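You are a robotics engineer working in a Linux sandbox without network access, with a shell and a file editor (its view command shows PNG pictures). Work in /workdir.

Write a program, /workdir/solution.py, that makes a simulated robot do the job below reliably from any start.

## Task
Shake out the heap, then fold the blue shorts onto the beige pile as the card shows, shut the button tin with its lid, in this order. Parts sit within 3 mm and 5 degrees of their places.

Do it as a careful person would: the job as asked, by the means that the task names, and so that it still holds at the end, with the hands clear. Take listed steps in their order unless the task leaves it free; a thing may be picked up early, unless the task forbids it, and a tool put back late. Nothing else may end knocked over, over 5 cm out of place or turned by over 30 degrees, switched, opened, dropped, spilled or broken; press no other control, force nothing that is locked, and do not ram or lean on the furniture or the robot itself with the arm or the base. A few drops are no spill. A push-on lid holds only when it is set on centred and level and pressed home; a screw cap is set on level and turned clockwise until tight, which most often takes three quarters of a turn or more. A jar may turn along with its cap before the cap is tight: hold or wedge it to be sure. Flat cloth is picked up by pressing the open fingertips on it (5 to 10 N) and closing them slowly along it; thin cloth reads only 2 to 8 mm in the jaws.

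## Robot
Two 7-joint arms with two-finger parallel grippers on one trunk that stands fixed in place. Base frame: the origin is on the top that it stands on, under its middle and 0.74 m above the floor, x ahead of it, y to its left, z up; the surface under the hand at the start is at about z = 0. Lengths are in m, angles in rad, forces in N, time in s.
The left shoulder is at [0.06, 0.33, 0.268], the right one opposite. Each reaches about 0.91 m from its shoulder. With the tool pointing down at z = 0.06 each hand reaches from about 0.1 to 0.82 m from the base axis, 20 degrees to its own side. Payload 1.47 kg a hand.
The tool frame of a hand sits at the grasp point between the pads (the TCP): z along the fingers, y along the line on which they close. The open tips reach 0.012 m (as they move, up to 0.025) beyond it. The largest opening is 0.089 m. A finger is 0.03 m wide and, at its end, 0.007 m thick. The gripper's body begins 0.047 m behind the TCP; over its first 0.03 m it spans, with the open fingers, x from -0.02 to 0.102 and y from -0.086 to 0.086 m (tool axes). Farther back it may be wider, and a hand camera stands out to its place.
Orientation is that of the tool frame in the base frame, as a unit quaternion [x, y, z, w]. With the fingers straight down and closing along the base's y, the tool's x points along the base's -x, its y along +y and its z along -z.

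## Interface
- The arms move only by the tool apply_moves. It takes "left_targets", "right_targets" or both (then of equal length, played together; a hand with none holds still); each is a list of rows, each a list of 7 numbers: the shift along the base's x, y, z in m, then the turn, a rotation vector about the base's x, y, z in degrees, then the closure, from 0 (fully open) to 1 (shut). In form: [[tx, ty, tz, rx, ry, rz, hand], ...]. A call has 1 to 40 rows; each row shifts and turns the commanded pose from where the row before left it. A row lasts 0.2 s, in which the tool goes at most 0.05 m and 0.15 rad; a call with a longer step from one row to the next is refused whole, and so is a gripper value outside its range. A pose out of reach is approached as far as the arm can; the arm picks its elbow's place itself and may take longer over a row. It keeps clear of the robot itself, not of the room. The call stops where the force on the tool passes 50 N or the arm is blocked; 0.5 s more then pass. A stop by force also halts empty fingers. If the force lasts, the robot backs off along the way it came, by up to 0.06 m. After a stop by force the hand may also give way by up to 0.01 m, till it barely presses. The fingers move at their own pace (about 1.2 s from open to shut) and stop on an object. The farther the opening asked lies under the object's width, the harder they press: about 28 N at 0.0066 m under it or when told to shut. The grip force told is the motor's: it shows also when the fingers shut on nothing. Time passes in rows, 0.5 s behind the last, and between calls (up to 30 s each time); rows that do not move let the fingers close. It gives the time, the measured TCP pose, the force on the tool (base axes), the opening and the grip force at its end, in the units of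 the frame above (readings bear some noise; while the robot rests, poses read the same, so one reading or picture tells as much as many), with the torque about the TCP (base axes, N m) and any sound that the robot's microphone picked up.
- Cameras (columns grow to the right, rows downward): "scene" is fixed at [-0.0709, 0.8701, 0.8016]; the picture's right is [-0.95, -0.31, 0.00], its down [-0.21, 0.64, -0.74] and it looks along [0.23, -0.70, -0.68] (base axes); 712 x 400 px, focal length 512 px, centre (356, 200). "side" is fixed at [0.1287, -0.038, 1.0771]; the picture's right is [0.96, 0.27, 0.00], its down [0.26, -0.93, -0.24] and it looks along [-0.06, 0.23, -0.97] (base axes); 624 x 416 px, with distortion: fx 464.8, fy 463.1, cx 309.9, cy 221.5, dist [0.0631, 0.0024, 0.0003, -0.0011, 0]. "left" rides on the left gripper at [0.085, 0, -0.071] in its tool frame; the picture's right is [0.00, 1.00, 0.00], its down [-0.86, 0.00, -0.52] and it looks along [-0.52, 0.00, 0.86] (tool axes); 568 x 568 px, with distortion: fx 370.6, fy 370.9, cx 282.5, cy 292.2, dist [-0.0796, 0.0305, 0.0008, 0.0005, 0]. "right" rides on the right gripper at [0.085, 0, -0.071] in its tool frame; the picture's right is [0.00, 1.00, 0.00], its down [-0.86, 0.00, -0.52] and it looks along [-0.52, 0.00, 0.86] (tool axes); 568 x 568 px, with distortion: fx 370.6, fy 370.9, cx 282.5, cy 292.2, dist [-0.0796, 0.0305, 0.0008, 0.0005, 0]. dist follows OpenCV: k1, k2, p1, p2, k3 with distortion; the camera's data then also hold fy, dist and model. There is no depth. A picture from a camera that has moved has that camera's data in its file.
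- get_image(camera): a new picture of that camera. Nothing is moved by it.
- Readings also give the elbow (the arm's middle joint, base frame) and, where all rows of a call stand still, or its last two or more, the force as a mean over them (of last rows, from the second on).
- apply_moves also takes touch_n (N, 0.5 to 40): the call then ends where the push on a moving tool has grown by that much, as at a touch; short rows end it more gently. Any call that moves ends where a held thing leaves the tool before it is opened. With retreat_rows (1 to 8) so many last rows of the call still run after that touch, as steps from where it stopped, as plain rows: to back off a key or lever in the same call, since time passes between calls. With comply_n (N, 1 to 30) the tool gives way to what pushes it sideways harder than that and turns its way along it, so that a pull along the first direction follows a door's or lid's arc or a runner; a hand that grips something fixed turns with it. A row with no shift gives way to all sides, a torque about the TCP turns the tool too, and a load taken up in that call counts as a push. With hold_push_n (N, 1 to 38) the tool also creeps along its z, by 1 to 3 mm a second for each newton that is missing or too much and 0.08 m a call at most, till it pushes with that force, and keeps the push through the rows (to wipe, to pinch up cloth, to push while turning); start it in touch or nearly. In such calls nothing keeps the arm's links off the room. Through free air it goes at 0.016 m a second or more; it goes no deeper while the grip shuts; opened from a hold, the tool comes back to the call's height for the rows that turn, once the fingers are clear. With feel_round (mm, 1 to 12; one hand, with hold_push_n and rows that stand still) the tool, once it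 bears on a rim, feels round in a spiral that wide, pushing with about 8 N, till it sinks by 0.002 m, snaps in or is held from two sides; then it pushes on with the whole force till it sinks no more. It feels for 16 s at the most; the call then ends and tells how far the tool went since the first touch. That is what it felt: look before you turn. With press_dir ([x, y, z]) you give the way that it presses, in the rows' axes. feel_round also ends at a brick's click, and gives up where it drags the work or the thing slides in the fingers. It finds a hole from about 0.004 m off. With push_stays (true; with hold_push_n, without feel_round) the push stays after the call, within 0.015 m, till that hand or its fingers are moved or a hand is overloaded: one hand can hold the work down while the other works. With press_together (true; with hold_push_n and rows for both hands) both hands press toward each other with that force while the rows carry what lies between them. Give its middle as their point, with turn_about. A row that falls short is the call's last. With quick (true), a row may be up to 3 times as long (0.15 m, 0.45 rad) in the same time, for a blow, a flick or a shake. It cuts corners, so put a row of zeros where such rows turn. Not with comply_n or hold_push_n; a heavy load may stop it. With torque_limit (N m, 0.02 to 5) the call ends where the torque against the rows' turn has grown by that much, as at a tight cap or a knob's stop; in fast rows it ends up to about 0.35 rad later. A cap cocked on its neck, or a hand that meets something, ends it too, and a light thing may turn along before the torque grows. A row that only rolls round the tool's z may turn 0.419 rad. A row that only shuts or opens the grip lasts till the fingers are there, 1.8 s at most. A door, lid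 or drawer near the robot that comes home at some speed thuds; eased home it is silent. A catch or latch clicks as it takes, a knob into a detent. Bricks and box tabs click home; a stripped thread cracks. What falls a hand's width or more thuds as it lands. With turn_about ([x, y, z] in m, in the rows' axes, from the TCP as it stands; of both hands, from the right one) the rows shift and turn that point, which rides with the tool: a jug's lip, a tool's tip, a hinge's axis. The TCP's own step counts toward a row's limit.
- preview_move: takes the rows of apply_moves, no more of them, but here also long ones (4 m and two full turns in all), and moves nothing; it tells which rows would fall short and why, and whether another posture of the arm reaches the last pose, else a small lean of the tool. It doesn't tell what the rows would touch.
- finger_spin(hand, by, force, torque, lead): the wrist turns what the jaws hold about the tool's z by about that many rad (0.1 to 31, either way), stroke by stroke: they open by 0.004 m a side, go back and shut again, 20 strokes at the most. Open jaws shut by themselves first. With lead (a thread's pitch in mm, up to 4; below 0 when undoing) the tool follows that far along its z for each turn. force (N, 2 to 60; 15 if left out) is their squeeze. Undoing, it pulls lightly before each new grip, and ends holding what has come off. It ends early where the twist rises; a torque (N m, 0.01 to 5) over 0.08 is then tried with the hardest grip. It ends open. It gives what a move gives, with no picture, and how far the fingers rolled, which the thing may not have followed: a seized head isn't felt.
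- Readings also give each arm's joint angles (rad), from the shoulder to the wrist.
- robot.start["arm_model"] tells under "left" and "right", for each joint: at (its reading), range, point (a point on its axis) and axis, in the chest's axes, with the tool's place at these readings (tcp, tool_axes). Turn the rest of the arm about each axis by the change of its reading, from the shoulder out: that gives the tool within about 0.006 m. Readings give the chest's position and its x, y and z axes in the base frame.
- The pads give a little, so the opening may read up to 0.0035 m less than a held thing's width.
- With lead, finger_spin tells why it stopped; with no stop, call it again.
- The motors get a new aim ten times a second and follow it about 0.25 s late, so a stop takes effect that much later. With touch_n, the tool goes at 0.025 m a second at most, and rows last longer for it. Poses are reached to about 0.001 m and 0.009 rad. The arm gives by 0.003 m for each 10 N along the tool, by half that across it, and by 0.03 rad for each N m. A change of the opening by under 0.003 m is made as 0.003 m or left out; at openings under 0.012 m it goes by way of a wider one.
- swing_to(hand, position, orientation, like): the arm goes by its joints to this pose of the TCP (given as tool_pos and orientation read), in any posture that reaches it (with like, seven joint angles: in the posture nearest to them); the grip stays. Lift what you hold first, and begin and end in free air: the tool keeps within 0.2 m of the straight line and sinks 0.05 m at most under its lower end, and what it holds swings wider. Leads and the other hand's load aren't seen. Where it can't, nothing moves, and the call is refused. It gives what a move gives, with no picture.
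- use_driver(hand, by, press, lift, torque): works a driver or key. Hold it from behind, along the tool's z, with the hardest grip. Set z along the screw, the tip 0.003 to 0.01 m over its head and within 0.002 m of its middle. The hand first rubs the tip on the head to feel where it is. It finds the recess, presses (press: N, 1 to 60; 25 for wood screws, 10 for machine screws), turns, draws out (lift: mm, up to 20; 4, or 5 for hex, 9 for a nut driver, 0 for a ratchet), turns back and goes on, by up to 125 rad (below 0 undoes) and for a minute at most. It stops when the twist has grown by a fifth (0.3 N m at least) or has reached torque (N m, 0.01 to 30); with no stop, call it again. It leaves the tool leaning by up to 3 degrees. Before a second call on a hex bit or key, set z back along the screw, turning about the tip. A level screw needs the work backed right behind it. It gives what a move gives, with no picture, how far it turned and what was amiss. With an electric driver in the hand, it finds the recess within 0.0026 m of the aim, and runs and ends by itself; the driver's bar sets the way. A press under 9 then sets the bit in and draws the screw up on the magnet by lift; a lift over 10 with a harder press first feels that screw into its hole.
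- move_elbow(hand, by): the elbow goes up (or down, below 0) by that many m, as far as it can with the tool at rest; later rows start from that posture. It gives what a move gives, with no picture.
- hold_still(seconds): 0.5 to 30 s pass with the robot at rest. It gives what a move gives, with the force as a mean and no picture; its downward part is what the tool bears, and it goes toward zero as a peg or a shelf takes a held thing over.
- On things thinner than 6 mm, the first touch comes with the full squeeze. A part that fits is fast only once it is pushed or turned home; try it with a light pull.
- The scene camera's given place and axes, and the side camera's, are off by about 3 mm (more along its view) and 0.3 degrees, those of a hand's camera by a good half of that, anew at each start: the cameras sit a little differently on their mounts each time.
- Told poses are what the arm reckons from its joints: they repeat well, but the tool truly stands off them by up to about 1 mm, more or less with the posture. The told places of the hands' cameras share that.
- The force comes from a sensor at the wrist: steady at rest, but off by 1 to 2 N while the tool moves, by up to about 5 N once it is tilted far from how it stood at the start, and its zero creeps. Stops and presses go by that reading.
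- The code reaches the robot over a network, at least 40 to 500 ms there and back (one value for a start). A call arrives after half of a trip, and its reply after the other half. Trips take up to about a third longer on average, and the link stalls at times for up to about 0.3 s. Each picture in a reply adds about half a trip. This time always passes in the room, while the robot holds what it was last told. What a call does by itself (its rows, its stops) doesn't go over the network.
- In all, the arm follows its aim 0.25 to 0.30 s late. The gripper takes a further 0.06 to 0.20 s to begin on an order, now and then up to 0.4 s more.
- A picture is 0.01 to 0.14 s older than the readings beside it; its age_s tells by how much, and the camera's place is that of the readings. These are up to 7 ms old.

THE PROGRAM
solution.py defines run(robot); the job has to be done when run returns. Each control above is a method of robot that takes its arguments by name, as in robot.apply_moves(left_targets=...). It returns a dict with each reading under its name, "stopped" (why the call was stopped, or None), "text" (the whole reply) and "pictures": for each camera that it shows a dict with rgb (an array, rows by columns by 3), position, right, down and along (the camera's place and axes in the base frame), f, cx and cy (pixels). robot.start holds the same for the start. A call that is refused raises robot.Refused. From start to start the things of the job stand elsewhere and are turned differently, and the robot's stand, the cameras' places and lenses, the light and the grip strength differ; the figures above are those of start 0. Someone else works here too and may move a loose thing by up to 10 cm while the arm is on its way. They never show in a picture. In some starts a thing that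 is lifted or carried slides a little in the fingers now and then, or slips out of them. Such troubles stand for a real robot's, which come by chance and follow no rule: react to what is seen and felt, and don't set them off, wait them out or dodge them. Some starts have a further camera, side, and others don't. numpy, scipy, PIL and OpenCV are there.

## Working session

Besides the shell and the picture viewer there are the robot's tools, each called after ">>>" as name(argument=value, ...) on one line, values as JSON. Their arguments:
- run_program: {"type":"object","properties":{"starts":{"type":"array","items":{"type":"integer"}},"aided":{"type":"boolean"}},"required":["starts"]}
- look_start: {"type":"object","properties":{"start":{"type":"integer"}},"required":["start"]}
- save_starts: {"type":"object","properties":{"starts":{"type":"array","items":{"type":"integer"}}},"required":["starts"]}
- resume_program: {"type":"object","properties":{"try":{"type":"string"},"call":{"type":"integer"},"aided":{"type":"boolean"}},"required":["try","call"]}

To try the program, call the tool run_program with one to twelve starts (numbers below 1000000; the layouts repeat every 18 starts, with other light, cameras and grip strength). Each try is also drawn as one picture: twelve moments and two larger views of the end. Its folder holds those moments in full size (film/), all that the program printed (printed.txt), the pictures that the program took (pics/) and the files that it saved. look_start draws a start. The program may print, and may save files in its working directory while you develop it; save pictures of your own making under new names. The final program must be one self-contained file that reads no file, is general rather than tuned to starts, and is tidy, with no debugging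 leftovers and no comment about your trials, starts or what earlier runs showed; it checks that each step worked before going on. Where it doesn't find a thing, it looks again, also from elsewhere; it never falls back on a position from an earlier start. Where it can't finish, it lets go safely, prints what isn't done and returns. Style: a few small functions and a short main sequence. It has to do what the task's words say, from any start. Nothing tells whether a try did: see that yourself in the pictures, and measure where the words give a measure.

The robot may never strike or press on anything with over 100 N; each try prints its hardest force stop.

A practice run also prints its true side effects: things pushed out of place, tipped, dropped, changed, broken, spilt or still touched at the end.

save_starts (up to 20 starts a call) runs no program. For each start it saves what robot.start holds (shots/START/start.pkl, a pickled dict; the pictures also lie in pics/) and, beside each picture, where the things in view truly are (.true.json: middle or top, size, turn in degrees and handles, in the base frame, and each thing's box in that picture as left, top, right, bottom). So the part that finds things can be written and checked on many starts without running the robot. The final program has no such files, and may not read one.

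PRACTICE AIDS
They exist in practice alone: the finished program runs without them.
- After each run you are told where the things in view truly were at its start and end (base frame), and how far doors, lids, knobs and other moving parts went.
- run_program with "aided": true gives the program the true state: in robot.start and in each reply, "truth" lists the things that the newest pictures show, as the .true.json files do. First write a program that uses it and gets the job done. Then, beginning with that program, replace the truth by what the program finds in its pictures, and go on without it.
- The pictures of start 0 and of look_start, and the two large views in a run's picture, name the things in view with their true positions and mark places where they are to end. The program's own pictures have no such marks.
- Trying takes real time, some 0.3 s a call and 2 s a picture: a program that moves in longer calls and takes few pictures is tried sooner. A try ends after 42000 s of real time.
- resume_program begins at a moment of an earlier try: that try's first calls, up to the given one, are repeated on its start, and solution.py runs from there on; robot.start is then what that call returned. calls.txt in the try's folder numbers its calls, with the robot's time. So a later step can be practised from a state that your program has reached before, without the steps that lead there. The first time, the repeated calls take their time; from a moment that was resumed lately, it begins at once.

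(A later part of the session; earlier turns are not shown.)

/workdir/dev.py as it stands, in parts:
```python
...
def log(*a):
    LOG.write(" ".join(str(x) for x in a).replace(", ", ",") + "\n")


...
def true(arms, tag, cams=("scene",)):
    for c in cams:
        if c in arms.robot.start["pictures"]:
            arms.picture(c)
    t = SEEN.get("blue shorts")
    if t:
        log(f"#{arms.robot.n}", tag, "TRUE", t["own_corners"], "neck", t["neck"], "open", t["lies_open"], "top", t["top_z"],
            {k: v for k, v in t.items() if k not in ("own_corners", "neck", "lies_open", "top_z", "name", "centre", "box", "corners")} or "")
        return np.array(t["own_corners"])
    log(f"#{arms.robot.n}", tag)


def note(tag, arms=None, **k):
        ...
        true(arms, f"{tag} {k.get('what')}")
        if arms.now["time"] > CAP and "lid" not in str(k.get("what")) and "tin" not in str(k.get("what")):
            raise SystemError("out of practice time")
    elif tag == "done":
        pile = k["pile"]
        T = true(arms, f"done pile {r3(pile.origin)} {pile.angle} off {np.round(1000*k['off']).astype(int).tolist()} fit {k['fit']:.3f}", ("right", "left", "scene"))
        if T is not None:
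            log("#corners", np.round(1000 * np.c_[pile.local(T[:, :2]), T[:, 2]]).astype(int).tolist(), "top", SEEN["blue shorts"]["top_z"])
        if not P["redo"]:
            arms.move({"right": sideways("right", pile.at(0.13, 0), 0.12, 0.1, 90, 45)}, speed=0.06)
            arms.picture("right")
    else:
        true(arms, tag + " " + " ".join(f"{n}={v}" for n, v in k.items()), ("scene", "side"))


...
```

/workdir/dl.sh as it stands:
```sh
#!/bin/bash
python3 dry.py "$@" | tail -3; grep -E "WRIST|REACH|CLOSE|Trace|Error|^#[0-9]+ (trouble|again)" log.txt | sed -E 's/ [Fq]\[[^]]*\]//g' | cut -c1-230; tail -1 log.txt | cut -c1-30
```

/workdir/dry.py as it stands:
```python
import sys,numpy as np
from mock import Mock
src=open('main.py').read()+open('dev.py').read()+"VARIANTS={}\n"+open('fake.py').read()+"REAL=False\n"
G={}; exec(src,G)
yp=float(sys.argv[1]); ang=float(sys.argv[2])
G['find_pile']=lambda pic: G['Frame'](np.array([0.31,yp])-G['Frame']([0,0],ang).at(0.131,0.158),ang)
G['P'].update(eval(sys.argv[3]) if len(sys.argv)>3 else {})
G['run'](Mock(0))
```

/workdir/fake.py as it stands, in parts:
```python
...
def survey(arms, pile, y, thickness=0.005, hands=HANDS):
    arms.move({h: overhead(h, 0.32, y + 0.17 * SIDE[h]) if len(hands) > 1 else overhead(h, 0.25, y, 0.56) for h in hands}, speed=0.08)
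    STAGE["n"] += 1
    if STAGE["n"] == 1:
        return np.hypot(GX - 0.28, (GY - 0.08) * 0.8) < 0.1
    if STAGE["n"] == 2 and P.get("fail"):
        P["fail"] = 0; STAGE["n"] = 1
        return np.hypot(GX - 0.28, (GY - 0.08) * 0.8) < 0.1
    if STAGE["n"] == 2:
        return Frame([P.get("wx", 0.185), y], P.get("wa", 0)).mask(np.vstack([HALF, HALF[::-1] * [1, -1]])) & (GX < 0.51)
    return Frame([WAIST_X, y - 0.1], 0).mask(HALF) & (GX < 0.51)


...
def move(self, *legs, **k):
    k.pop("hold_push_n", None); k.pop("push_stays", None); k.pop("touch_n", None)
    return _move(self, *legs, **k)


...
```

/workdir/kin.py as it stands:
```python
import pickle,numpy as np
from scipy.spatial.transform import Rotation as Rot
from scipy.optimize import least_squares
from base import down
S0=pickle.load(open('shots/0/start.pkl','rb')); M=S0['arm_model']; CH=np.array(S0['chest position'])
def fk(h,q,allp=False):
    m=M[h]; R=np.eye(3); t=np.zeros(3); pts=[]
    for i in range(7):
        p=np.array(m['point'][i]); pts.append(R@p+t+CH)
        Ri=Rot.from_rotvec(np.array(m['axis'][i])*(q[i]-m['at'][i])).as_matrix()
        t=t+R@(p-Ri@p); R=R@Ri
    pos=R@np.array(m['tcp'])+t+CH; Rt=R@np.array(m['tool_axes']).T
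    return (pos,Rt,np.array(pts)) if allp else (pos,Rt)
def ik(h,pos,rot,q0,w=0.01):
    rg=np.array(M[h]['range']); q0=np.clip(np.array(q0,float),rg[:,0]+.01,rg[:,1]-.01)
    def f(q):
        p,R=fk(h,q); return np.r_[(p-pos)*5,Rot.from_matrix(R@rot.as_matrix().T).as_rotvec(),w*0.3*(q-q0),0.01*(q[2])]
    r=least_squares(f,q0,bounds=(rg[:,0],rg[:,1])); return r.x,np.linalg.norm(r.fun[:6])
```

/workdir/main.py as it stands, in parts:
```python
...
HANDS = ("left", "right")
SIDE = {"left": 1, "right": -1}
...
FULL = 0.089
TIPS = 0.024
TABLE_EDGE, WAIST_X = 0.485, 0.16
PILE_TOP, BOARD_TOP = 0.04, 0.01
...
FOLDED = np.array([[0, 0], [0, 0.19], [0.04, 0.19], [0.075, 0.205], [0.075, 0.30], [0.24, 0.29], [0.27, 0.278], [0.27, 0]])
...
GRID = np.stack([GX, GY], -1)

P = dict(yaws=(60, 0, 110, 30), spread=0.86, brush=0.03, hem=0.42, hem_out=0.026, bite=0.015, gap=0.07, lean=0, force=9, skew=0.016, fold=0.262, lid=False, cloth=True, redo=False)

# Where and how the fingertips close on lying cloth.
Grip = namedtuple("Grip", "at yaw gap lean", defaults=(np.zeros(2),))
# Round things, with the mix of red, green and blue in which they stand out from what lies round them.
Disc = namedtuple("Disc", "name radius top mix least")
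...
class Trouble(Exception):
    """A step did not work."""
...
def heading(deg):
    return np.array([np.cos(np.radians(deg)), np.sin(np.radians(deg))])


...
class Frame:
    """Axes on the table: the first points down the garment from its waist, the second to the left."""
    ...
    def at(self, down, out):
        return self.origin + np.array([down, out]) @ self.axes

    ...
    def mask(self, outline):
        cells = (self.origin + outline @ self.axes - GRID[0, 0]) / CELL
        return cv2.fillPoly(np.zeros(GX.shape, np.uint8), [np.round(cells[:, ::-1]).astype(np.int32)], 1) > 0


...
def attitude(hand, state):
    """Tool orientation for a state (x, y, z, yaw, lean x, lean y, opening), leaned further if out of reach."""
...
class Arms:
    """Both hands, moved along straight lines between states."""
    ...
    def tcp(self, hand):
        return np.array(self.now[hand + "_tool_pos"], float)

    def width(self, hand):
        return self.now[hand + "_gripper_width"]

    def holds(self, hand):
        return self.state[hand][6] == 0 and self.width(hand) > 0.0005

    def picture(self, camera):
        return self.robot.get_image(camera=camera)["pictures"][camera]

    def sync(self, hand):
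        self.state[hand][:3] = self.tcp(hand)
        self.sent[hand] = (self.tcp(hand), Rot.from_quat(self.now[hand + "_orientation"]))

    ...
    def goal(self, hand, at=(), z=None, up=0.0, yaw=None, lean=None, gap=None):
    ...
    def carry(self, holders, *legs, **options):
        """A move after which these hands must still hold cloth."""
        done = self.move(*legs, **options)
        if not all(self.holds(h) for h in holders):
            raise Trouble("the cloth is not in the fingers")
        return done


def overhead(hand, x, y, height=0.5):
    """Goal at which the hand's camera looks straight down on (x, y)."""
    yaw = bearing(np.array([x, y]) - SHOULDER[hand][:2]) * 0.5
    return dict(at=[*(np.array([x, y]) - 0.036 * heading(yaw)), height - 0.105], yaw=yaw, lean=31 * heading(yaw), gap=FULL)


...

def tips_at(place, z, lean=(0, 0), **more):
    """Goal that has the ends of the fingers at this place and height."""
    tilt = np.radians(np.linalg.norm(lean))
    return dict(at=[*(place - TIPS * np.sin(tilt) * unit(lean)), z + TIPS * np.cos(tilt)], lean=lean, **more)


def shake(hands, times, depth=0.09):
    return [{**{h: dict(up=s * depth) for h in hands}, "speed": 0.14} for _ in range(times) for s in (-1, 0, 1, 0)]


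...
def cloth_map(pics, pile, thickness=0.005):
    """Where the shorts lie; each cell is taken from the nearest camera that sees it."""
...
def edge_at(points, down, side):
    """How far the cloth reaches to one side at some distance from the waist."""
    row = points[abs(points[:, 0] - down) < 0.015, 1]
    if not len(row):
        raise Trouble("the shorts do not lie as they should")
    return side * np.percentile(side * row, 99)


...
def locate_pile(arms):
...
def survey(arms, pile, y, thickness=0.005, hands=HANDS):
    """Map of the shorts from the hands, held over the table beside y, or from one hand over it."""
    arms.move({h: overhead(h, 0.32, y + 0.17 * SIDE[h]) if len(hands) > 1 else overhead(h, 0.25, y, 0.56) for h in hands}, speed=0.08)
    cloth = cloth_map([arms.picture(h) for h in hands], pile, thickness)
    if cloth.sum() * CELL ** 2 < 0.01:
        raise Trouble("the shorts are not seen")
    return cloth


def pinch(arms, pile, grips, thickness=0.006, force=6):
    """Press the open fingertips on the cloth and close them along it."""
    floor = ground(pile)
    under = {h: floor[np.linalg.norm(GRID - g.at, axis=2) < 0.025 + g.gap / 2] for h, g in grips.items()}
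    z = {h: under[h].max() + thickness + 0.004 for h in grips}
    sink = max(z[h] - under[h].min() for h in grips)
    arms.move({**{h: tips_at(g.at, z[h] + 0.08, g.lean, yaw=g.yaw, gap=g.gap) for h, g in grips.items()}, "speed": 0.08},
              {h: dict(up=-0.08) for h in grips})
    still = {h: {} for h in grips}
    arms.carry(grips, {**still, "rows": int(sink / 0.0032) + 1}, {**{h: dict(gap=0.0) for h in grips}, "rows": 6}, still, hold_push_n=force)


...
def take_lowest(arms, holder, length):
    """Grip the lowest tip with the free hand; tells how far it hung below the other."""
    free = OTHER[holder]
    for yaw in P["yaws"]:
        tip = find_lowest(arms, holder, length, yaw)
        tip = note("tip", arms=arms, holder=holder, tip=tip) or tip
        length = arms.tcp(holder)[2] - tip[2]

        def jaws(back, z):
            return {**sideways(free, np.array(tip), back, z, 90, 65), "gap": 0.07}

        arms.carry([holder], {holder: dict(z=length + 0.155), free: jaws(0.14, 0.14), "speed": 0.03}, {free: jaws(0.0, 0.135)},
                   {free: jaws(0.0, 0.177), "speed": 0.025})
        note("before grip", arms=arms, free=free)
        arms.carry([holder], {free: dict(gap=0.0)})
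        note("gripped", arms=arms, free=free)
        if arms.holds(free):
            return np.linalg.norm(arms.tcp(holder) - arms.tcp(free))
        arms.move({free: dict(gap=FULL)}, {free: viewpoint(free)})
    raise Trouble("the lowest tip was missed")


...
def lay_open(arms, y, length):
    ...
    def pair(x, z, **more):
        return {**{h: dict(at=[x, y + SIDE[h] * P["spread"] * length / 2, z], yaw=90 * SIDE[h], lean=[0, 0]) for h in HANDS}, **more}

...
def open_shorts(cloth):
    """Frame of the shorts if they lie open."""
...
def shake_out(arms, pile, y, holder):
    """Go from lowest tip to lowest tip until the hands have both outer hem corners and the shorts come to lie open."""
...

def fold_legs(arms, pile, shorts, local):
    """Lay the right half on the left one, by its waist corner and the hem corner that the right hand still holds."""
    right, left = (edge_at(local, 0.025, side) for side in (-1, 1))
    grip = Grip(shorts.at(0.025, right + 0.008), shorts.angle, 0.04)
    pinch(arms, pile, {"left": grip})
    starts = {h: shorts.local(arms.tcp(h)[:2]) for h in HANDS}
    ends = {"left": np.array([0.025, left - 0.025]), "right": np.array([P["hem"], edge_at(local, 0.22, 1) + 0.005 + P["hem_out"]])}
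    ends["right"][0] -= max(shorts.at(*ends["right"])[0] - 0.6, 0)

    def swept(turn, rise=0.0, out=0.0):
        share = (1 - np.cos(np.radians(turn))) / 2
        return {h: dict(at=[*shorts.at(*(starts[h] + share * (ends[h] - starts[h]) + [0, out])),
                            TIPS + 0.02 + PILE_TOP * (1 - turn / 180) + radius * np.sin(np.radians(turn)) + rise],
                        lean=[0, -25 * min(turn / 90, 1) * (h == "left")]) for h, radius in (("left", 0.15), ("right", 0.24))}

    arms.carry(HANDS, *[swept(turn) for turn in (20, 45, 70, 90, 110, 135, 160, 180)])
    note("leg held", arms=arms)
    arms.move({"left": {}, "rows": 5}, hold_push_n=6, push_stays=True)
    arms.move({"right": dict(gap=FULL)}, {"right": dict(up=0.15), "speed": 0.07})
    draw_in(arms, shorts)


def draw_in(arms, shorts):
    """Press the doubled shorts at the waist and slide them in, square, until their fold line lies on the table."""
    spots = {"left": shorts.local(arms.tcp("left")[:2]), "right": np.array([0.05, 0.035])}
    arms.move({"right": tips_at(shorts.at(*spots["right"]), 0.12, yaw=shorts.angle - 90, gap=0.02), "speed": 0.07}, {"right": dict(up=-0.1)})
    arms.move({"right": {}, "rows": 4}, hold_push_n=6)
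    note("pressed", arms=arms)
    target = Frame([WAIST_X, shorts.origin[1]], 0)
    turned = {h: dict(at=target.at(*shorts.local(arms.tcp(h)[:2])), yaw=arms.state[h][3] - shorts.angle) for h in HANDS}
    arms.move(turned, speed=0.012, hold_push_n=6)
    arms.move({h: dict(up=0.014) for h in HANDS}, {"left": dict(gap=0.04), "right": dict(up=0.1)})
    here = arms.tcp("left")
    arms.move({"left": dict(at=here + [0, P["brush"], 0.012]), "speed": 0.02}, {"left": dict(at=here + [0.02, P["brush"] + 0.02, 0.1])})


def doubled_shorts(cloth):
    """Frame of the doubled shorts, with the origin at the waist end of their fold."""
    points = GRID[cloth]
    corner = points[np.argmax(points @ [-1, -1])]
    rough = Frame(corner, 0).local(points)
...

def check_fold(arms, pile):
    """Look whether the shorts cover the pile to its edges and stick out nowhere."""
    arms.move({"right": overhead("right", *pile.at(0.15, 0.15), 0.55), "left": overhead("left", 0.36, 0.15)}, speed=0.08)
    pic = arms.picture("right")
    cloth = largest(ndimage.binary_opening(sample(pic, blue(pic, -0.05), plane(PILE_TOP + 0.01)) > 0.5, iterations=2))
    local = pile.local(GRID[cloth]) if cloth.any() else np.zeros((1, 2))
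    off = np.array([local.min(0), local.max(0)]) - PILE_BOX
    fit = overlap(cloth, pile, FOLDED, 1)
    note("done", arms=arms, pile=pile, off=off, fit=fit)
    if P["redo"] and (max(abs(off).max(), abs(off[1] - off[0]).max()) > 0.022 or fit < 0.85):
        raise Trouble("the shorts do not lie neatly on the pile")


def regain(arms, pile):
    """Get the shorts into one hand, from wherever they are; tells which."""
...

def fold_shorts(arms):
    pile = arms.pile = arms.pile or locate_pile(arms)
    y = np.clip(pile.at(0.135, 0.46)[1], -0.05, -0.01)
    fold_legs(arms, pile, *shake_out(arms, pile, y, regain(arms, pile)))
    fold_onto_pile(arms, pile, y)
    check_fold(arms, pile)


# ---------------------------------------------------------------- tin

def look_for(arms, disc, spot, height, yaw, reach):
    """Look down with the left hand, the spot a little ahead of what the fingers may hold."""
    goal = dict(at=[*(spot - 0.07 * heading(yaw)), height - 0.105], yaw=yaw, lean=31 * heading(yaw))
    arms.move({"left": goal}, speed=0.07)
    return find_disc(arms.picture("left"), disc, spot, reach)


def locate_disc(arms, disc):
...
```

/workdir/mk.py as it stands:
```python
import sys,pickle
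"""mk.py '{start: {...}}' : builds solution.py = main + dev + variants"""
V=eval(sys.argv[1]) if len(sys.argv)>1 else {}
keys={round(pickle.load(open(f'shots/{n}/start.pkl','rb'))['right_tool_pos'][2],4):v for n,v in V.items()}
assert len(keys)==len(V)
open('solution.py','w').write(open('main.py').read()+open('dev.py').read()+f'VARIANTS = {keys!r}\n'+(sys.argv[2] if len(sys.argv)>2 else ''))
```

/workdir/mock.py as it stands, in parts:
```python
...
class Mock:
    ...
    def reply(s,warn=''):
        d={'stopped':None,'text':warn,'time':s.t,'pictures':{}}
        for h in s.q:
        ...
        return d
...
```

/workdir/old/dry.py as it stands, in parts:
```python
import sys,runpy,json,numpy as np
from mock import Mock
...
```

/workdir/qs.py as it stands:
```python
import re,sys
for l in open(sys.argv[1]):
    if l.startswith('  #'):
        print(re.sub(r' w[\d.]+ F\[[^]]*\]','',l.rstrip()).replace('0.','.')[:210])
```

View /workdir/v/a.png

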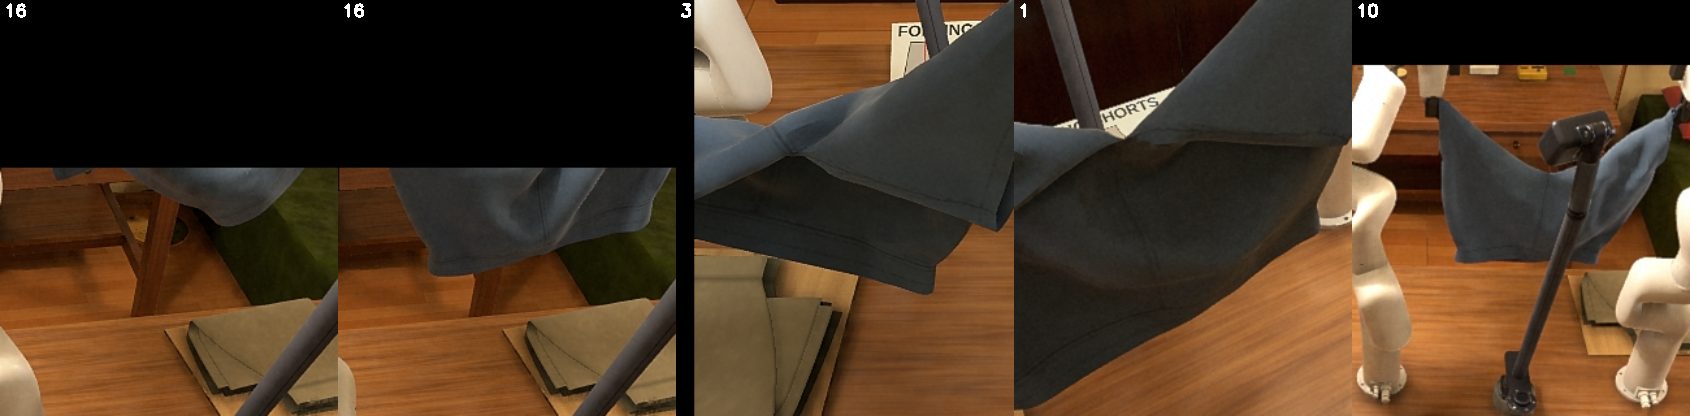

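```bash
cd /workdir; python3 - <<'E'
import re,glob,numpy as np
from kin import fk
print("grip: TCP minus nearest corner (x,y,z mm) before the grip, and next-lowest corner's height above it / its horizontal distance")
for d in sorted(glob.glob('runs/019_start*')):
    out=[]
    for l in open(d+'/log.txt'):
        m=re.match(r'#(\d+) before grip (\[.*?\]) \S+ TRUE (\[\[.*?\]\])',l)
        if m:
            T=np.array(eval(m[3])); p=np.array(eval(m[2])); o=np.argsort(T[:,2]); e=(p-T[o[0]])*1000
            out.append('%d,%d,%d(%s+%d/%d)'%(*e,'HHWW'[o[1]],1000*(T[o[1],2]-T[o[0],2]),1000*np.linalg.norm(T[o[1],:2]-p[:2])))
    print(d[14:],' '.join(out))
print('postures')
for s,n in ((6,57),(13,65),(13,118),(2,57),(2,113),(10,57),(6,113),(5,59)):
    q={}
    for l in open(f'runs/019_start{s}/log.txt'):
        m=re.match(r'  #(\d+) ',l)
        if m and int(m[1])<=n:
            for h,v in re.findall(r'\| ([lr]) .*? q(\[.*?\])',l): q[h]=eval(v)
    print(s,n,q['r'],'elbow R',np.round(fk('right',q['r'],True)[2][3],2),'L',q['l'],np.round(fk('left',q['l'],True)[2][3],2))
E
```

```text
grip: TCP minus nearest corner (x,y,z mm) before the grip, and next-lowest corner's height above it / its horizontal distance
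1 -1,21,27(W+124/107) -5,-5,13(W+28/90)
10 -3,-3,8(W+117/119) -15,-6,8(W+8/63)
12 -10,6,19(W+126/140) -55,-13,18(W+26/100) -25,-17,1(W+12/144)
13 7,10,24(W+12/137) 1,0,8(W+28/142) -14,0,0(W+17/169) -12,7,8(W+6/115)
15 -14,-3,19(W+130/130) 0,-36,23(W+62/39) -3,-12,14(W+311/180) -2,-24,20(W+63/38) 2,14,17(W+37/30)
16 -3,-13,3(W+115/112) -6,-29,14(W+52/34) 5,31,17(W+310/178) -7,11,19(W+44/92)
2 7,5,10(W+121/124) -20,-5,24(W+35/141) 5,-19,8(W+43/89) 25,-41,27(W+65/38)
3 3,8,16(W+121/115) -6,-28,25(W+67/40) 1,20,20(W+324/176) -10,-2,20(W+46/71)
5 -5,-3,22(W+135/132) 6,-18,14(W+20/68)
6 -6,-11,3(W+112/117) -15,-25,19(W+24/77) -6,-12,6(W+11/56) -9,6,16(W+30/99)
7 3,4,12(W+117/105) -11,-24,22(W+39/67)
9 8,2,8(W+13/141) -9,43,28(W+57/67)
postures
6 57 [-0.1, 0.43, 0.12, 1.97, -0.07, 0.74, 1.62] elbow R [ 0.23 -0.34  0.51] L [1.76, 0.44, -0.5, 1.8, 0.25, 0.96, 1.13] [0.05 0.16 0.51]
13 65 [-2.24, -0.65, 2.23, 1.92, 0.66, 0.9, 1.23] elbow R [ 0.22 -0.2   0.48] L [1.74, -0.22, -0.44, 2.15, -0.29, 1.05, 1.13] [0.08 0.34 0.56]
13 118 [-2.3, -0.61, 2.3, 1.92, 0.59, 0.88, 1.25] elbow R [ 0.22 -0.21  0.49] L [1.48, -0.21, -0.16, 2.09, -0.27, 1.07, 1.2] [0.07 0.34 0.57]
2 57 [-2.23, -0.67, 2.2, 1.92, 0.69, 0.91, 1.18] elbow R [ 0.22 -0.19  0.48] L [1.94, -0.51, -0.47, 2.16, -0.56, 1.26, 1.22] [0.12 0.42 0.55]
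2 113 [-2.37, -0.57, 2.37, 1.94, 0.54, 0.85, 1.29] elbow R [ 0.22 -0.22  0.49] L [2.37, -0.07, -0.98, 2.17, -0.2, 0.92, 1.31] [0.08 0.29 0.56]
10 57 [-0.1, 0.43, 0.12, 1.97, -0.06, 0.74, 1.62] elbow R [ 0.23 -0.34  0.51] L [1.76, 0.6, -0.49, 1.86, 0.39, 0.77, 1.02] [0.05 0.13 0.48]
6 113 [0.08, 0.43, -0.04, 1.96, 0.02, 0.75, 1.59] elbow R [ 0.23 -0.32  0.51] L [1.33, 0.51, -0.02, 1.92, 0.02, 0.71, 1.18] [0.11 0.15 0.5 ]
5 59 [-0.08, 0.43, 0.16, 1.96, -0.1, 0.76, 1.7] elbow R [ 0.23 -0.34  0.51] L [1.75, 0.56, -0.52, 1.83, 0.36, 0.86, 0.97] [0.05 0.13 0.49]
```

```bash
cd /workdir; python3 - <<'E'
import re,glob,numpy as np
import kin
print(np.round(kin.M['right']['range'],2).tolist())
for d in sorted(glob.glob('runs/019_start*')):
    q={};out=[]
    for l in open(d+'/log.txt'):
        m=re.match(r'  #(\d+) ',l)
        if m:
            for h,p,v in re.findall(r'\| ([lr]) (\[.*?\]) .*? q(\[.*?\])',l):
                v=eval(v); f=(abs(v[2])>1.3, v[5]<0)
                if h in q and q[h][0]!=f: out.append(f"#{m[1]}{h} {'S' if f[0] else '-'}{'W' if f[1] else '-'} {np.round(eval(p),2).tolist()} {np.round(v[:3],1).tolist()}".replace(' 0.',' .').replace(', ',','))
                q[h]=(f,v)
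    print(d[14:],' | '.join(out)[:420])
E
```

```text
[[-3.05, 3.05], [-2.02, 2.06], [-3.05, 3.05], [-0.05, 3.16], [-3.05, 3.05], [-1.66, 3.11], [-3.05, 3.05]]
1 #10r S- [0.38,-0.08,.05] [-1.0,-1.0,1.6] | #13r -- [0.35,.05,.84] [-0.9,-0.5,.8] | #15l S- [0.41,.26,.14] [1.4,-0.9,-1.6] | #26l -- [0.31,.27,.14] [0.6,-1.0,-1.2] | #28l S- [0.41,.1,.18] [1.6,-1.1,-1.5] | #32l -- [0.35,.18,.67] [1.5,-0.4,-0.9] | #63l S- [0.29,.14,.04] [1.6,-0.4,-1.3] | #72l -- [0.19,.13,.03] [1.4,-0.4,-0.7] | #99r S- [0.3,-0.64,.1] [1.1,-1.0,-2.0] | #105l S- [0.41,.51,.14] [1.1,-1.4,-1.4] | #107l -- 
10 #10r S- [0.19,.2,.05] [-1.0,-0.8,2.1] | #13r -- [0.35,.05,.84] [-0.3,-0.2,.8] | #15l S- [0.41,.26,.14] [1.4,-1.0,-1.6] | #24l -- [0.31,.27,.14] [0.6,-1.1,-1.3] | #26l S- [0.4,.04,.18] [1.9,-1.1,-1.6] | #30l -- [0.35,.18,.67] [1.6,-0.4,-0.9] | #51l S- [0.59,.22,.07] [2.5,-0.7,-2.2] | #55l -- [0.22,-0.03,.45] [1.9,-0.6,-0.3] | #95r S- [0.32,-0.65,.1] [1.1,-1.2,-1.8] | #101l S- [0.41,.57,.15] [1.1,-1.5,-1.4] | #103l -- 
12 #10r S- [0.37,-0.08,.05] [-1.0,-1.0,1.6] | #13r -- [0.35,.05,.84] [-0.7,-0.4,.8] | #15l S- [0.41,.26,.14] [1.4,-0.9,-1.6] | #24l -- [0.31,.27,.14] [0.6,-1.0,-1.2] | #26l S- [0.37,.0,.18] [2.0,-1.1,-1.5] | #30l -- [0.35,.19,.68] [1.6,-0.4,-1.0] | #69l S- [0.59,.26,.07] [2.3,-0.8,-2.1] | #73l -- [0.22,.01,.45] [2.0,-0.7,-0.4] | #77l S- [0.21,.2,.04] [1.2,-1.0,-1.4] | #86l -- [0.18,.2,.04] [1.3,-0.9,-1.3] | #119r S- [0.
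13 #10r S- [0.26,-0.04,.06] [-0.5,-1.0,1.5] | #12r -- [0.26,-0.04,.15] [-0.4,-1.0,1.2] | #15l S- [0.41,.26,.14] [1.4,-0.9,-1.6] | #28l -- [0.31,.27,.14] [0.6,-1.0,-1.2] | #30l S- [0.34,.16,.18] [1.2,-1.1,-1.4] | #34l -- [0.35,.21,.74] [1.3,-0.4,-0.7] | #59r S- [0.59,-0.28,.07] [-2.2,-0.6,2.2] | #72l S- [0.41,.26,.14] [1.4,-0.7,-1.6] | #85l -- [0.31,.27,.14] [0.5,-0.9,-1.1] | #87l -W [0.24,.03,.18] [1.7,-1.1,-1.1] | #91l
15 #10r S- [0.18,.2,.05] [-0.9,-0.8,2.1] | #13r -- [0.35,.05,.84] [-0.4,-0.3,.8] | #15l S- [0.41,.26,.14] [1.4,-0.9,-1.6] | #26l -- [0.31,.27,.14] [0.6,-1.0,-1.2] | #28l S- [0.32,.11,.18] [1.3,-1.1,-1.4] | #32l -- [0.35,.19,.68] [1.5,-0.4,-0.9] | #53l S- [0.31,.27,.14] [0.6,-1.2,-1.4] | #74l -- [0.35,.2,.7] [1.6,-0.5,-0.8] | #95l S- [0.31,.27,.14] [0.7,-1.2,-1.4] | #114l -- [0.33,.22,.62] [1.5,-0.3,-0.7] | #117l S- [0.6
16 #10r S- [0.18,.2,.05] [-1.0,-0.8,2.2] | #13r -- [0.35,.05,.84] [-0.3,-0.2,.8] | #15l S- [0.41,.26,.14] [1.4,-0.9,-1.6] | #24l -- [0.31,.27,.14] [0.6,-1.0,-1.2] | #26l S- [0.4,.04,.18] [1.9,-1.1,-1.6] | #30l -- [0.35,.19,.68] [1.6,-0.4,-0.9] | #55l S- [0.6,.26,.07] [2.4,-0.7,-2.1] | #59l -- [0.22,.01,.46] [1.9,-0.7,-0.3] | #63l S- [0.31,.27,.14] [0.7,-1.5,-1.5] | #82l -- [0.35,.2,.72] [1.8,-0.6,-0.6] | #103l S- [0.6,.
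2 #10r S- [0.37,-0.08,.05] [-1.0,-1.0,1.6] | #13r -- [0.35,.05,.84] [-0.9,-0.5,.8] | #15l S- [0.41,.26,.14] [1.4,-0.9,-1.6] | #24l -- [0.31,.27,.14] [0.6,-1.0,-1.2] | #26l S- [0.34,.02,.18] [1.9,-1.1,-1.5] | #30l -- [0.35,.18,.66] [1.5,-0.4,-0.9] | #51l S- [0.59,.25,.07] [2.4,-0.7,-2.1] | #51r S- [0.59,-0.3,.07] [-2.2,-0.7,2.2] | #55l -- [0.22,-0.0,.46] [1.9,-0.7,-0.3] | #61l S- [0.31,.27,.14] [0.7,-1.7,-1.6] | #82l --
3 #10r S- [0.19,.2,.05] [-1.0,-0.8,2.1] | #13r -- [0.35,.05,.84] [-0.2,-0.2,.8] | #15l S- [0.41,.26,.14] [1.4,-1.0,-1.6] | #24l -- [0.31,.27,.14] [0.6,-1.0,-1.2] | #26l S- [0.39,.07,.18] [1.7,-1.1,-1.5] | #30l -- [0.35,.18,.67] [1.6,-0.4,-0.9] | #51l S- [0.31,.27,.14] [0.7,-1.3,-1.4] | #70l -- [0.35,.2,.7] [1.7,-0.5,-0.8] | #95l S- [0.6,.26,.07] [2.3,-0.9,-1.9] | #99l -- [0.22,.01,.45] [2.1,-0.8,-0.4]
5 #10r S- [0.18,.2,.05] [-0.9,-0.8,2.1] | #13r -- [0.35,.05,.84] [-0.2,-0.2,.8] | #15l S- [0.41,.26,.14] [1.4,-0.9,-1.6] | #24l -- [0.31,.27,.14] [0.6,-1.0,-1.2] | #26l S- [0.32,.09,.18] [1.4,-1.1,-1.4] | #30l -- [0.35,.18,.68] [1.6,-0.4,-0.9] | #53l S- [0.6,.23,.07] [2.5,-0.7,-2.2] | #57l -- [0.22,-0.01,.46] [1.9,-0.6,-0.3]
6 #10r S- [0.18,.2,.05] [-0.9,-0.8,2.2] | #13r -- [0.35,.05,.84] [-0.3,-0.2,.8] | #15l S- [0.41,.26,.14] [1.4,-0.9,-1.6] | #24l -- [0.31,.27,.14] [0.6,-1.0,-1.2] | #26l S- [0.41,.03,.18] [1.9,-1.1,-1.6] | #30l -- [0.35,.18,.68] [1.6,-0.4,-0.9] | #51l S- [0.59,.23,.07] [2.5,-0.7,-2.2] | #55l -- [0.22,-0.03,.46] [1.9,-0.6,-0.3] | #63l S- [0.4,.26,.14] [1.4,-0.6,-1.6] | #76l -- [0.31,.27,.14] [0.5,-0.8,-1.0] | #78l S- [0.
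7 #10r S- [0.37,-0.08,.06] [-1.0,-1.1,1.6] | #13r -- [0.35,.05,.84] [-0.9,-0.5,.8] | #15l S- [0.41,.26,.14] [1.4,-1.0,-1.6] | #24l -- [0.31,.27,.14] [0.6,-1.1,-1.3] | #26l S- [0.37,.14,.18] [1.4,-1.1,-1.5] | #30l -- [0.35,.18,.67] [1.6,-0.4,-1.0] | #55l S- [0.6,.25,.07] [2.4,-0.7,-2.2] | #59l -- [0.22,.01,.45] [1.9,-0.7,-0.3] | #99r S- [0.32,-0.57,.1] [1.1,-0.7,-2.0] | #105l S- [0.35,.52,.15] [0.9,-1.6,-1.4] | #107l --
9 #37l S- [0.41,.26,.14] [1.5,-0.4,-1.7] | #46l -- [0.31,.27,.14] [0.4,-0.8,-0.9] | #48l S- [0.4,.09,.17] [1.6,-0.6,-1.4] | #52l -- [0.33,.23,.62] [0.8,-0.2,-0.3] | #105r S- [0.28,-0.63,.1] [1.0,-1.0,-1.9] | #111l S- [0.41,.54,.15] [1.0,-0.8,-1.6] | #113l -- [0.43,.4,.15] [0.4,-0.1,-0.3]
```

```bash
cd /workdir; sed -n 49,60p runs/019_start10/calls.txt | cut -c1-100; grep -E "^  #(51|54|55) " runs/019_start10/log.txt | cut -c1-260; grep "done pile" runs/019_start*/log.txt | cut -c1-80
```

```text
49 92.4 s get_image
50 93.1 s get_image
51 98.2 s apply_moves
52 98.7 s get_image
53 99.4 s get_image
54 102.7 s apply_moves
55 106.3 s apply_moves
56 106.8 s get_image
57 109.6 s apply_moves
58 114.4 s apply_moves
59 120.9 s apply_moves
60 121.4 s get_image
  #51 t98.2 r4707 | l [0.594,0.223,0.069] w2.1 F[-0.1,-0.4,-0.2] q[2.52,-0.7,-2.21,1.88,-0.7,0.94,2.22] | r [0.594,-0.326,0.065] w1.8 F[-0.1,0.2,-0.1] q[-0.1,0.43,0.12,1.97,-0.06,0.74,1.62]
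  #54 t102.7 r4827 | l [0.595,0.224,0.269] w88.9 F[-0.1,0.2,-0.2] q[2.4,-0.46,-1.97,1.62,-0.44,1.35,2.06]
  #55 t106.3 r4923 | l [0.22,-0.031,0.454] w88.9 F[0.7,0.5,-0.1] q[1.91,-0.61,-0.34,2.05,-0.67,1.4,1.07]
runs/019_start1/log.txt:#98 done pile [0.17,-0.52] -1.25 off [[-8,-53],[19,-36]]
runs/019_start10/log.txt:#94 done pile [0.193,-0.531] 3.0 off [[-11,-54],[4,-20]
runs/019_start12/log.txt:#118 done pile [0.149,-0.453] -6.75 off [[-7,-11],[16,-
runs/019_start15/log.txt:#160 done pile [0.186,-0.506] -1.5 off [[-9,-85],[6,-35
runs/019_start6/log.txt:#150 done pile [0.177,-0.507] 0.0 off [[2,-61],[19,-55]]
runs/019_start7/log.txt:#98 done pile [0.195,-0.46] 3.25 off [[-12,-62],[12,-34]
runs/019_start9/log.txt:#104 done pile [0.154,-0.494] -7.0 off [[3,-19],[26,-60]
```

```bash
cd /workdir; cp main.py old/main019.py; python3 - <<'E'
s=open('main.py').read()
def sub(a,b,n=1):
    global s
    assert s.count(a)>=1,a
    s=s.replace(a,b) if n==0 else s.replace(a,b,n)
def between(a,b,new):
    global s
    i=s.index(a); j=s.index(b,i); s=s[:i]+new+s[j:]
between('P = dict(','\n\n# Where and how','P = dict(lays=[dict(tilt=8, skew=0, hem=0.08, over=0.02)], arc=(0.12, 0.19), redo=False)')
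between('def tips_at','def shake(','''def tips_at(hand, place, z, yaw, lean=(0, 0), **more):
    """Goal that has the ends of the fingers at this place and height."""
    along = attitude(hand, np.array([*place, z + TIPS, yaw, *lean])).apply([0, 0, 1])
    return dict(at=np.array([*place, z]) - TIPS * along, yaw=yaw, lean=lean, **more)


''')
sub('tips_at(g.at, z[h] + 0.08, g.lean, yaw=g.yaw, gap=g.gap)','tips_at(h, g.at, z[h] + 0.08, g.yaw, g.lean, gap=g.gap)')
sub('for yaw in P["yaws"]:','for yaw in (60, 0, 110, 30):')
sub('P["spread"] * length / 2','0.43 * length')
sub('back, z, 90, 65), "gap": 0.07}','back, z, 90, 68), "gap": 0.07}')
sub('''{free: jaws(0.0, 0.135)},
                   {free: jaws(0.0, 0.177), "speed": 0.025})''','''{free: jaws(0.008, 0.135)},
                   {free: jaws(0.008, 0.174), "speed": 0.025})''')
between('def fold_legs','def check_fold','''def fold_legs(arms, pile, shorts, local):
    """Lay the right half on the left one, by its waist corner and the hem corner that the right hand still holds."""
    right, left = (edge_at(local, 0.025, side) for side in (-1, 1))
    arms.now = arms.robot.move_elbow(hand="right", by=0.1)
    note("move", arms=arms, hands=["right"])
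    pinch(arms, pile, {"left": Grip(shorts.at(0.02, right + 0.008), shorts.angle, 0.04)})
    starts = {h: shorts.local(arms.tcp(h)[:2]) for h in HANDS}
    ends = {"left": np.array([0.02, left - 0.03]), "right": np.array([0.41, left + 0.08])}
    ends["right"][0] -= max(shorts.at(*ends["right"])[0] - 0.59, 0)

    def swept(turn):
        share = (1 - np.cos(np.radians(turn))) / 2
        return {h: dict(at=[*shorts.at(*(starts[h] + share * (ends[h] - starts[h]))),
                            TIPS + 0.02 + PILE_TOP * (1 - turn / 180) + arc * np.sin(np.radians(turn))],
                        lean=[0, -25 * min(turn / 90, 1) * (h == "left")]) for h, arc in zip(HANDS, P["arc"])}

    arms.carry(HANDS, *[swept(turn) for turn in (20, 45, 70, 90, 110, 135, 160, 180)])
    note("leg held", arms=arms)
    arms.move({"left": {}, "rows": 5}, hold_push_n=5, push_stays=True)
    arms.move({"right": dict(gap=FULL)}, {"right": dict(up=0.15), "speed": 0.07})


def waistband(cloth):
    """Frame of the doubled shorts, with the origin at the folded end of their waistband."""
    points = GRID[cloth]
    corner = points[np.argmax(points @ [-1, -1])]
    rough = Frame(corner, 0).local(points)
    downs = np.arange(0.04, 0.19, 0.02)
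    slope, offset = np.polyfit(downs, [edge_at(rough, down, -1) for down in downs], 1)
    shorts = Frame(corner + [0, offset], np.degrees(np.arctan(slope)))
    local = shorts.local(points)
    shorts = Frame(shorts.at(np.percentile(local[(local[:, 1] > 0.01) & (local[:, 1] < 0.08), 0], 1), 0), shorts.angle)
    note("doubled", cloth=cloth, frame=shorts)
    if abs(shorts.angle) > 25:
        raise Trouble("the legs do not lie on each other")
    return shorts


def band_grip(hand, shorts, edge=0.0):
    """Grip across the upper edge of the doubled waistband, at one of its ends."""
    return Grip(shorts.at(edge + 0.013, BAND_GRIPS[hand]), shorts.angle + 90 * SIDE[hand], 0.055, -12 * SIDE[hand] * shorts.axes[1])


def take_waistband(arms, pile, y):
    """Pinch both ends of the doubled waistband, one hand holding it meanwhile."""
    shorts = waistband(survey(arms, pile, y, hands=["right"]))
    pinch(arms, pile, {"right": band_grip("right", shorts)}, thickness=0.01, force=8)
    edge = shorts.local(arms.tcp("left")[:2])[0] - 0.02
    arms.move({"left": dict(up=0.014)}, {"left": dict(gap=0.04)})
    arms.move({"left": dict(at=arms.tcp("left") + [0, 0.02, 0.012]), "speed": 0.02}, {"left": dict(up=0.06)})
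    note("released", arms=arms)
    pinch(arms, pile, {"left": band_grip("left", shorts, edge)}, thickness=0.01, force=8)
    return shorts


def band_pair(frame, z, tilt=0.0, lean=0.0, **more):
    """Goals of both hands that hold the waistband, its middle over the frame's origin and its left end lower."""
    across, lower = (BAND_GRIPS["left"] - BAND_GRIPS["right"]) / 2 * heading(tilt)
    return {**{h: tips_at(h, frame.at(0, s * across), z - s * lower, frame.angle + 90 * s, -12 * s * frame.axes[1] - lean * frame.axes[0])
               for h, s in SIDE.items()}, **more}


def fold_onto_pile(arms, pile, shorts, tilt, skew, hem, over):
    """Shake the shorts by the waistband, set their hems on the pile, lay the legs to its far edge and the waist back over them."""
    middle, slant = np.mean(list(BAND_GRIPS.values())), np.tan(np.radians(tilt))

    def above(hanging, down, turn, lean=0.0, out=0.0, tilt=tilt, **more):
        frame = Frame(pile.at(down, middle + hanging * slant + out), pile.angle + turn)
        return band_pair(frame, PILE_TOP + hanging, tilt, lean, **more)

    arms.carry(HANDS, band_pair(Frame(shorts.at(0.1, middle), shorts.angle), 0.22, 0, 15), band_pair(Frame([0.36, -0.1], 0), 0.6, tilt),
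               *shake(HANDS, 3, 0.08), speed=0.07)
    note("band hang", arms=arms)
    wide = 0.19 * np.tan(np.radians(skew))
    arms.carry(HANDS, above(0.47, hem, -tilt - skew, out=wide, rows=12), {"rows": 5})
    note("over pile", arms=arms)
    arms.carry(HANDS, above(0.43, hem, -tilt - skew, out=wide), above(0.23, 0.27 + over, -tilt - skew), speed=0.03)
    note("legs laid", arms=arms)
    arms.carry(HANDS, above(0.2, 0.23, tilt), above(0.08, 0.09, tilt / 2, 30), above(0.022, 0.033, 0, 30, tilt=0, speed=0.02), speed=0.03)
    note("on pile", arms=arms)
    arms.move({h: dict(gap=0.05) for h in HANDS}, above(0.04, 0.02, 0, 30, tilt=0, speed=0.02), above(0.15, 0.08, 0, 15, tilt=0))


''')
sub('''    if P["redo"] and (max''','''    return cloth
    if P["redo"] and (max''')
between('def fold_shorts','# ---------------------------------------------------------------- tin','''def fold_shorts(arms):
    pile = arms.pile = arms.pile or locate_pile(arms)
    fold_legs(arms, pile, *shake_out(arms, pile, LAY_Y, regain(arms, pile)))
    finish(arms, pile)


def finish(arms, pile):
    shorts = take_waistband(arms, pile, LAY_Y)
    for n, lay in enumerate(P["lays"]):
        if n:
            shorts = waistband(cloth)
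            pinch(arms, pile, {h: band_grip(h, shorts) for h in HANDS}, thickness=0.01, force=8)
        fold_onto_pile(arms, pile, shorts, **lay)
        cloth = check_fold(arms, pile)


''')
sub('TABLE_EDGE, WAIST_X = 0.485, 0.16','TABLE_EDGE, LAY_Y = 0.485, -0.02\nBAND_GRIPS = {"left": 0.16, "right": 0.025}')
open('main.py','w').write(s)

s=open('dev.py').read()
sub('''        if not P["redo"]:
            arms.move({"right": sideways''','''        if P.get("side"):
            arms.move({"right": sideways''')
sub('''    else:
        true(arms, tag + " " + " ".join(f"{n}={v}" for n, v in k.items()), ("scene", "side"))''','''    else:
        T = true(arms, tag + f" w{1000*arms.width('left'):.1f} {1000*arms.width('right'):.1f} " + " ".join(f"{n}={v}" for n, v in k.items()), ("scene", "side"))
        if T is not None and tag in ("over pile", "legs laid", "on pile"):
            log("#corners", tag, np.round(1000 * np.c_[arms.pile.local(T[:, :2]), T[:, 2]]).astype(int).tolist())''')
sub('if c in arms.robot.start["pictures"]:','if c != "side" or P.get("has_side", c in arms.robot.start["pictures"]):')
open('dev.py','w').write(s)
s=open('fake.py').read()
sub('return Frame([WAIST_X, y - 0.1], 0)','return Frame([P.get("wx", 0.185), y], 0)')
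s+='''_check = check_fold


def check_fold(arms, pile):
    _check(arms, pile)
    return pile.mask(FOLDED)
'''
open('fake.py','w').write(s)
s=open('mock.py').read()
s+='''    def move_elbow(s,hand,by): s.t+=1.5; return s.reply()
'''
open('mock.py','w').write(s)
E
L="dict(tilt=8, skew=0, hem=0.08, over=0.02)"; ./dl.sh -0.37 -8 "dict(lays=[$L,$L])"; ./dl.sh -0.37 8 "dict(lays=[$L,$L])"; python3 qs.py log.txt | sed -n '36,50p'
```

```text
finished
  #63 t98.6 r5 | r [0.199,0.001,0.037] w3.0 WRIST right 0.18 at [0.2  0.   0.04]
  #112 t174.1 r10 | r [0.292,-
finished
  #63 t98.6 r5 | r [0.199,0.001,0.037] w3.0 WRIST right 0.18 at [0.2  0.   0.04]
  #112 t174.5 r10 | r [0.294,-
  #63 t98.6 r5 | r [.199,.001,.037] q[1.21,-.01,.0,2.79,.44,.18,2.34] WRIST right .18 at [.2  .   .04]
  #64 t101.8 r5 | r [.199,.001,.037] q[1.21,-.01,.0,2.79,.44,.18,2.34]
  #65 t103.0 r5 | l [.204,.132,.058] q[.83,-.52,.01,3.12,.65,.47,.26]
  #66 t104.6 r5 | l [.204,.152,.13] q[.63,-1.02,-.0,3.14,.41,.91,.39]
  #69 t107.7 r5 | l [.197,.146,.037] q[.91,-.44,-.01,3.14,.33,.38,2.17]
  #70 t11.9 r5 | l [.197,.146,.037] q[.91,-.44,-.01,3.14,.33,.38,2.17]
  #71 t116.3 r6 | l [.356,-.024,.612] q[.78,.03,-.0,.96,.17,1.79,2.42] | r [.357,-.173,.632] q[.3,-.14,-.0,.98,.26,2.11,2.02]
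  #74 t121.2 r6 | l [.257,-.296,.52] q[1.24,.34,.0,.98,.08,1.26,2.81] | r [.259,-.448,.543] q[-.7,-.42,-.02,1.48,.19,2.22,.95]
  #77 t125.1 r6 | l [.469,-.304,.282] q[.96,.75,.0,.95,.14,1.04,2.49] | r [.472,-.453,.303] q[-.4,-.11,.0,1.94,.2,1.39,1.13]
  #80 t129.6 r7 | l [.223,-.372,.082] q[1.19,1.03,.0,.98,.63,1.13,2.62] | r [.243,-.515,.082] q[-.62,-.01,-.0,2.52,-.22,1.17,.95]
  #83 t132.3 r7 | l [.262,-.348,.213] q[1.19,.79,-.01,1.01,.33,1.22,2.8] | r [.282,-.492,.213] q[-.61,-.36,-.0,2.42,-.03,1.42,.83]
  #84 t134.7 r7 | l [.325,.16,.395] q[.81,-.96,-.05,2.48,-.32,1.15,.56] | r [.294,-.372,.445] q[-.3,-1.17,.01,2.4,.12,1.38,-.2]
  #89 t138.9 r8 | l [.194,-.377,.077] q[1.41,.89,-.05,1.22,.06,.82,3.05] | r [.214,-.521,.077] q[-.96,-.35,.0,2.85,.13,.83,.38]
  #90 t144.5 r8 | l [.194,-.377,.077] q[1.41,.89,-.05,1.22,.06,.82,3.05] | r [.214,-.521,.077] q[-.96,-.35,.0,2.85,.13,.83,.38]
  #91 t149.9 r8 | l [.356,-.024,.612] q[.78,.03,-.0,.96,.17,1.79,2.42] | r [.357,-.173,.632] q[.3,-.14,-.0,.98,.26,2.11,2.02]
```

```bash
cd /workdir; python3 - <<'E'
s=open('main.py').read()
s=s.replace('0.055, -12 * SIDE[hand] * shorts.axes[1])','0.055, -BAND_LEAN[hand] * shorts.axes[1])')
s=s.replace('-12 * s * frame.axes[1] - lean','-BAND_LEAN[h] * frame.axes[1] - lean')
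s=s.replace('BAND_GRIPS = {"left": 0.16, "right": 0.025}','BAND_GRIPS, BAND_LEAN = {"left": 0.16, "right": 0.025}, {"left": 20, "right": 0}')
open('main.py','w').write(s)
E
cat > res10.py <<'E'


def _run(robot):
    arms = Arms(robot)
    pile = arms.pile = Frame([0.193, -0.531], 3.0)
    arms.state = {"left": np.zeros(7), "right": np.array([0.595, -0.326, 0.07, -90, 0, 0, 0.0])}
    arms.state["left"] = arms.goal("left", **overhead("left", 0.25, -0.05, 0.56))
    for h in HANDS:
        arms.sync(h)
    P["has_side"] = True
    cloth = cloth_map([arms.picture("left")], pile)
    shorts = open_shorts(cloth)
    fold_legs(arms, pile, shorts, shorts.local(GRID[cloth]))
    finish(arms, pile)
E
./dl.sh -0.37 0; python3 mk.py "{}" "$(cat res10.py)
P['lays']=[dict(tilt=8, skew=0, hem=0.08, over=0.02),dict(tilt=16, skew=0, hem=0.08, over=0.02)]"
```

```text
finished
  #92 t140.9 r7 | r [0.293,-0.
```

>>> resume_program(try="019_start10", call=55, aided=true)

```text
start 10: the program ran to its end; ended at 119 s after 7 calls; force stops 0; side effects: blue shorts is still touched; picture: runs/020_start10/film.png
truly, at the start (base frame, m): blue shorts middle [0.277, 0.072, 0.029], its own corners (two of the hem, then the upper outer ends) [[0.23, 0.101, 0.001], [0.251, 0.007, 0.001], [0.265, -0.029, 0.036], [0.233, 0.074, 0.003]], the middle of its top edge [0.295, -0.014, 0.042], 20% lying open; red button tin middle [0.292, 0.499, 0.018], turned 74.0 degrees; button tin lid middle [0.428, 0.5, 0.016], turned 100.0 degrees; red band t-shirt middle [0.023, 0.573, 0.037], its own corners (two of the hem, then the upper outer ends) [[-0.036, 0.547, 0.001], [0.015, 0.594, 0.001], [0.129, 0.561, 0.006], [0.049, 0.532, 0.001]], the middle of its top edge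 [0.035, 0.559, 0.076], 16% lying open
truly, at the end (base frame, m): blue shorts middle [0.387, -0.053, 0.007], its own corners (two of the hem, then the upper outer ends) [[0.594, -0.332, 0.053], [0.509, 0.198, -0.148], [0.181, 0.152, 0.007], [0.169, -0.213, 0.04]], the middle of its top edge [0.17, -0.046, 0.002], 65% lying open; red button tin middle [0.292, 0.499, 0.018], turned 74.0 degrees; button tin lid middle [0.428, 0.5, 0.016], turned 100.0 degrees; linen board middle [0.314, -0.37, 0.004], turned 92.0 degrees; folded shorts middle [0.313, -0.368, 0.016], turned 91.0 degrees; folded shorts middle [0.32, -0.373, 0.032], turned 93.0 degrees
ended: Trouble('the cloth is not in the fingers')
```

```bash
cd /workdir; cut -c1-420 runs/020_start10/log.txt | sed -n 2,7p; grep -E "^  #(57|58) " runs/019_start10/log.txt | cut -c1-420
```

```text
#1 open origin [0.179,-0.036] angle -2.2 fit=0.9706650178620501 waist=0.36426913127521554 good=True TRUE [[0.594,-0.332,0.053],[0.505,0.198,-0.148],[0.181,0.152,0.007],[0.169,-0.213,0.04]] neck [0.17,-0.046,0.002] open 0.65 top 0.085 
  #2 t108.4 r1950 | r [0.594,-0.326,0.065] w1.8 F[0.1,0.1,0.2] q[-0.1,0.43,0.12,1.97,-0.06,0.74,1.62] right hand out of reach,approached as far as the arm can: row 1
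  #3 t111.2 r2033 | l [0.192,-0.202,0.14] w39.9 F[0.2,0.2,0.0] OFF [-0.0,0.009,0.096] 0.04 q[1.83,0.39,-0.56,1.86,0.23,0.94,1.11] left hand out of reach,approached as far as the arm can: row 5 (row 5: the arm would meet the other arm; short by 0.019 m and 0.035 rad)
  #4 t116.4 r2177 | l [0.193,-0.203,0.105] w0.0 F[0.5,-0.4,0.2] OFF [0.001,-0.0,-0.036] 0.01 q[1.8,0.46,-0.52,1.87,0.29,0.88,1.1]
2,right + 0.008),shorts.angle,0.04)})
    ~~~~~^^^^^^^^^^^^^^^^^^^^^^^^^^^^^^^^^^^^^^^^^^^^^^^^^^^^^^^^^^^^^^^^^^^^^^^^^^^^^^^^
  #57 t109.6 r5018 | l [0.198,-0.21,0.043] w39.9 F[0.2,-0.2,0.5] q[1.76,0.6,-0.49,1.86,0.39,0.77,1.02]
  #58 t114.4 r5166 | l [0.198,-0.212,0.033] w10.5 F[-0.6,1.5,6.1] OFF [0.001,-0.0,-0.011] 0.01 q[1.75,0.62,-0.47,1.86,0.4,0.76,1.02]
```

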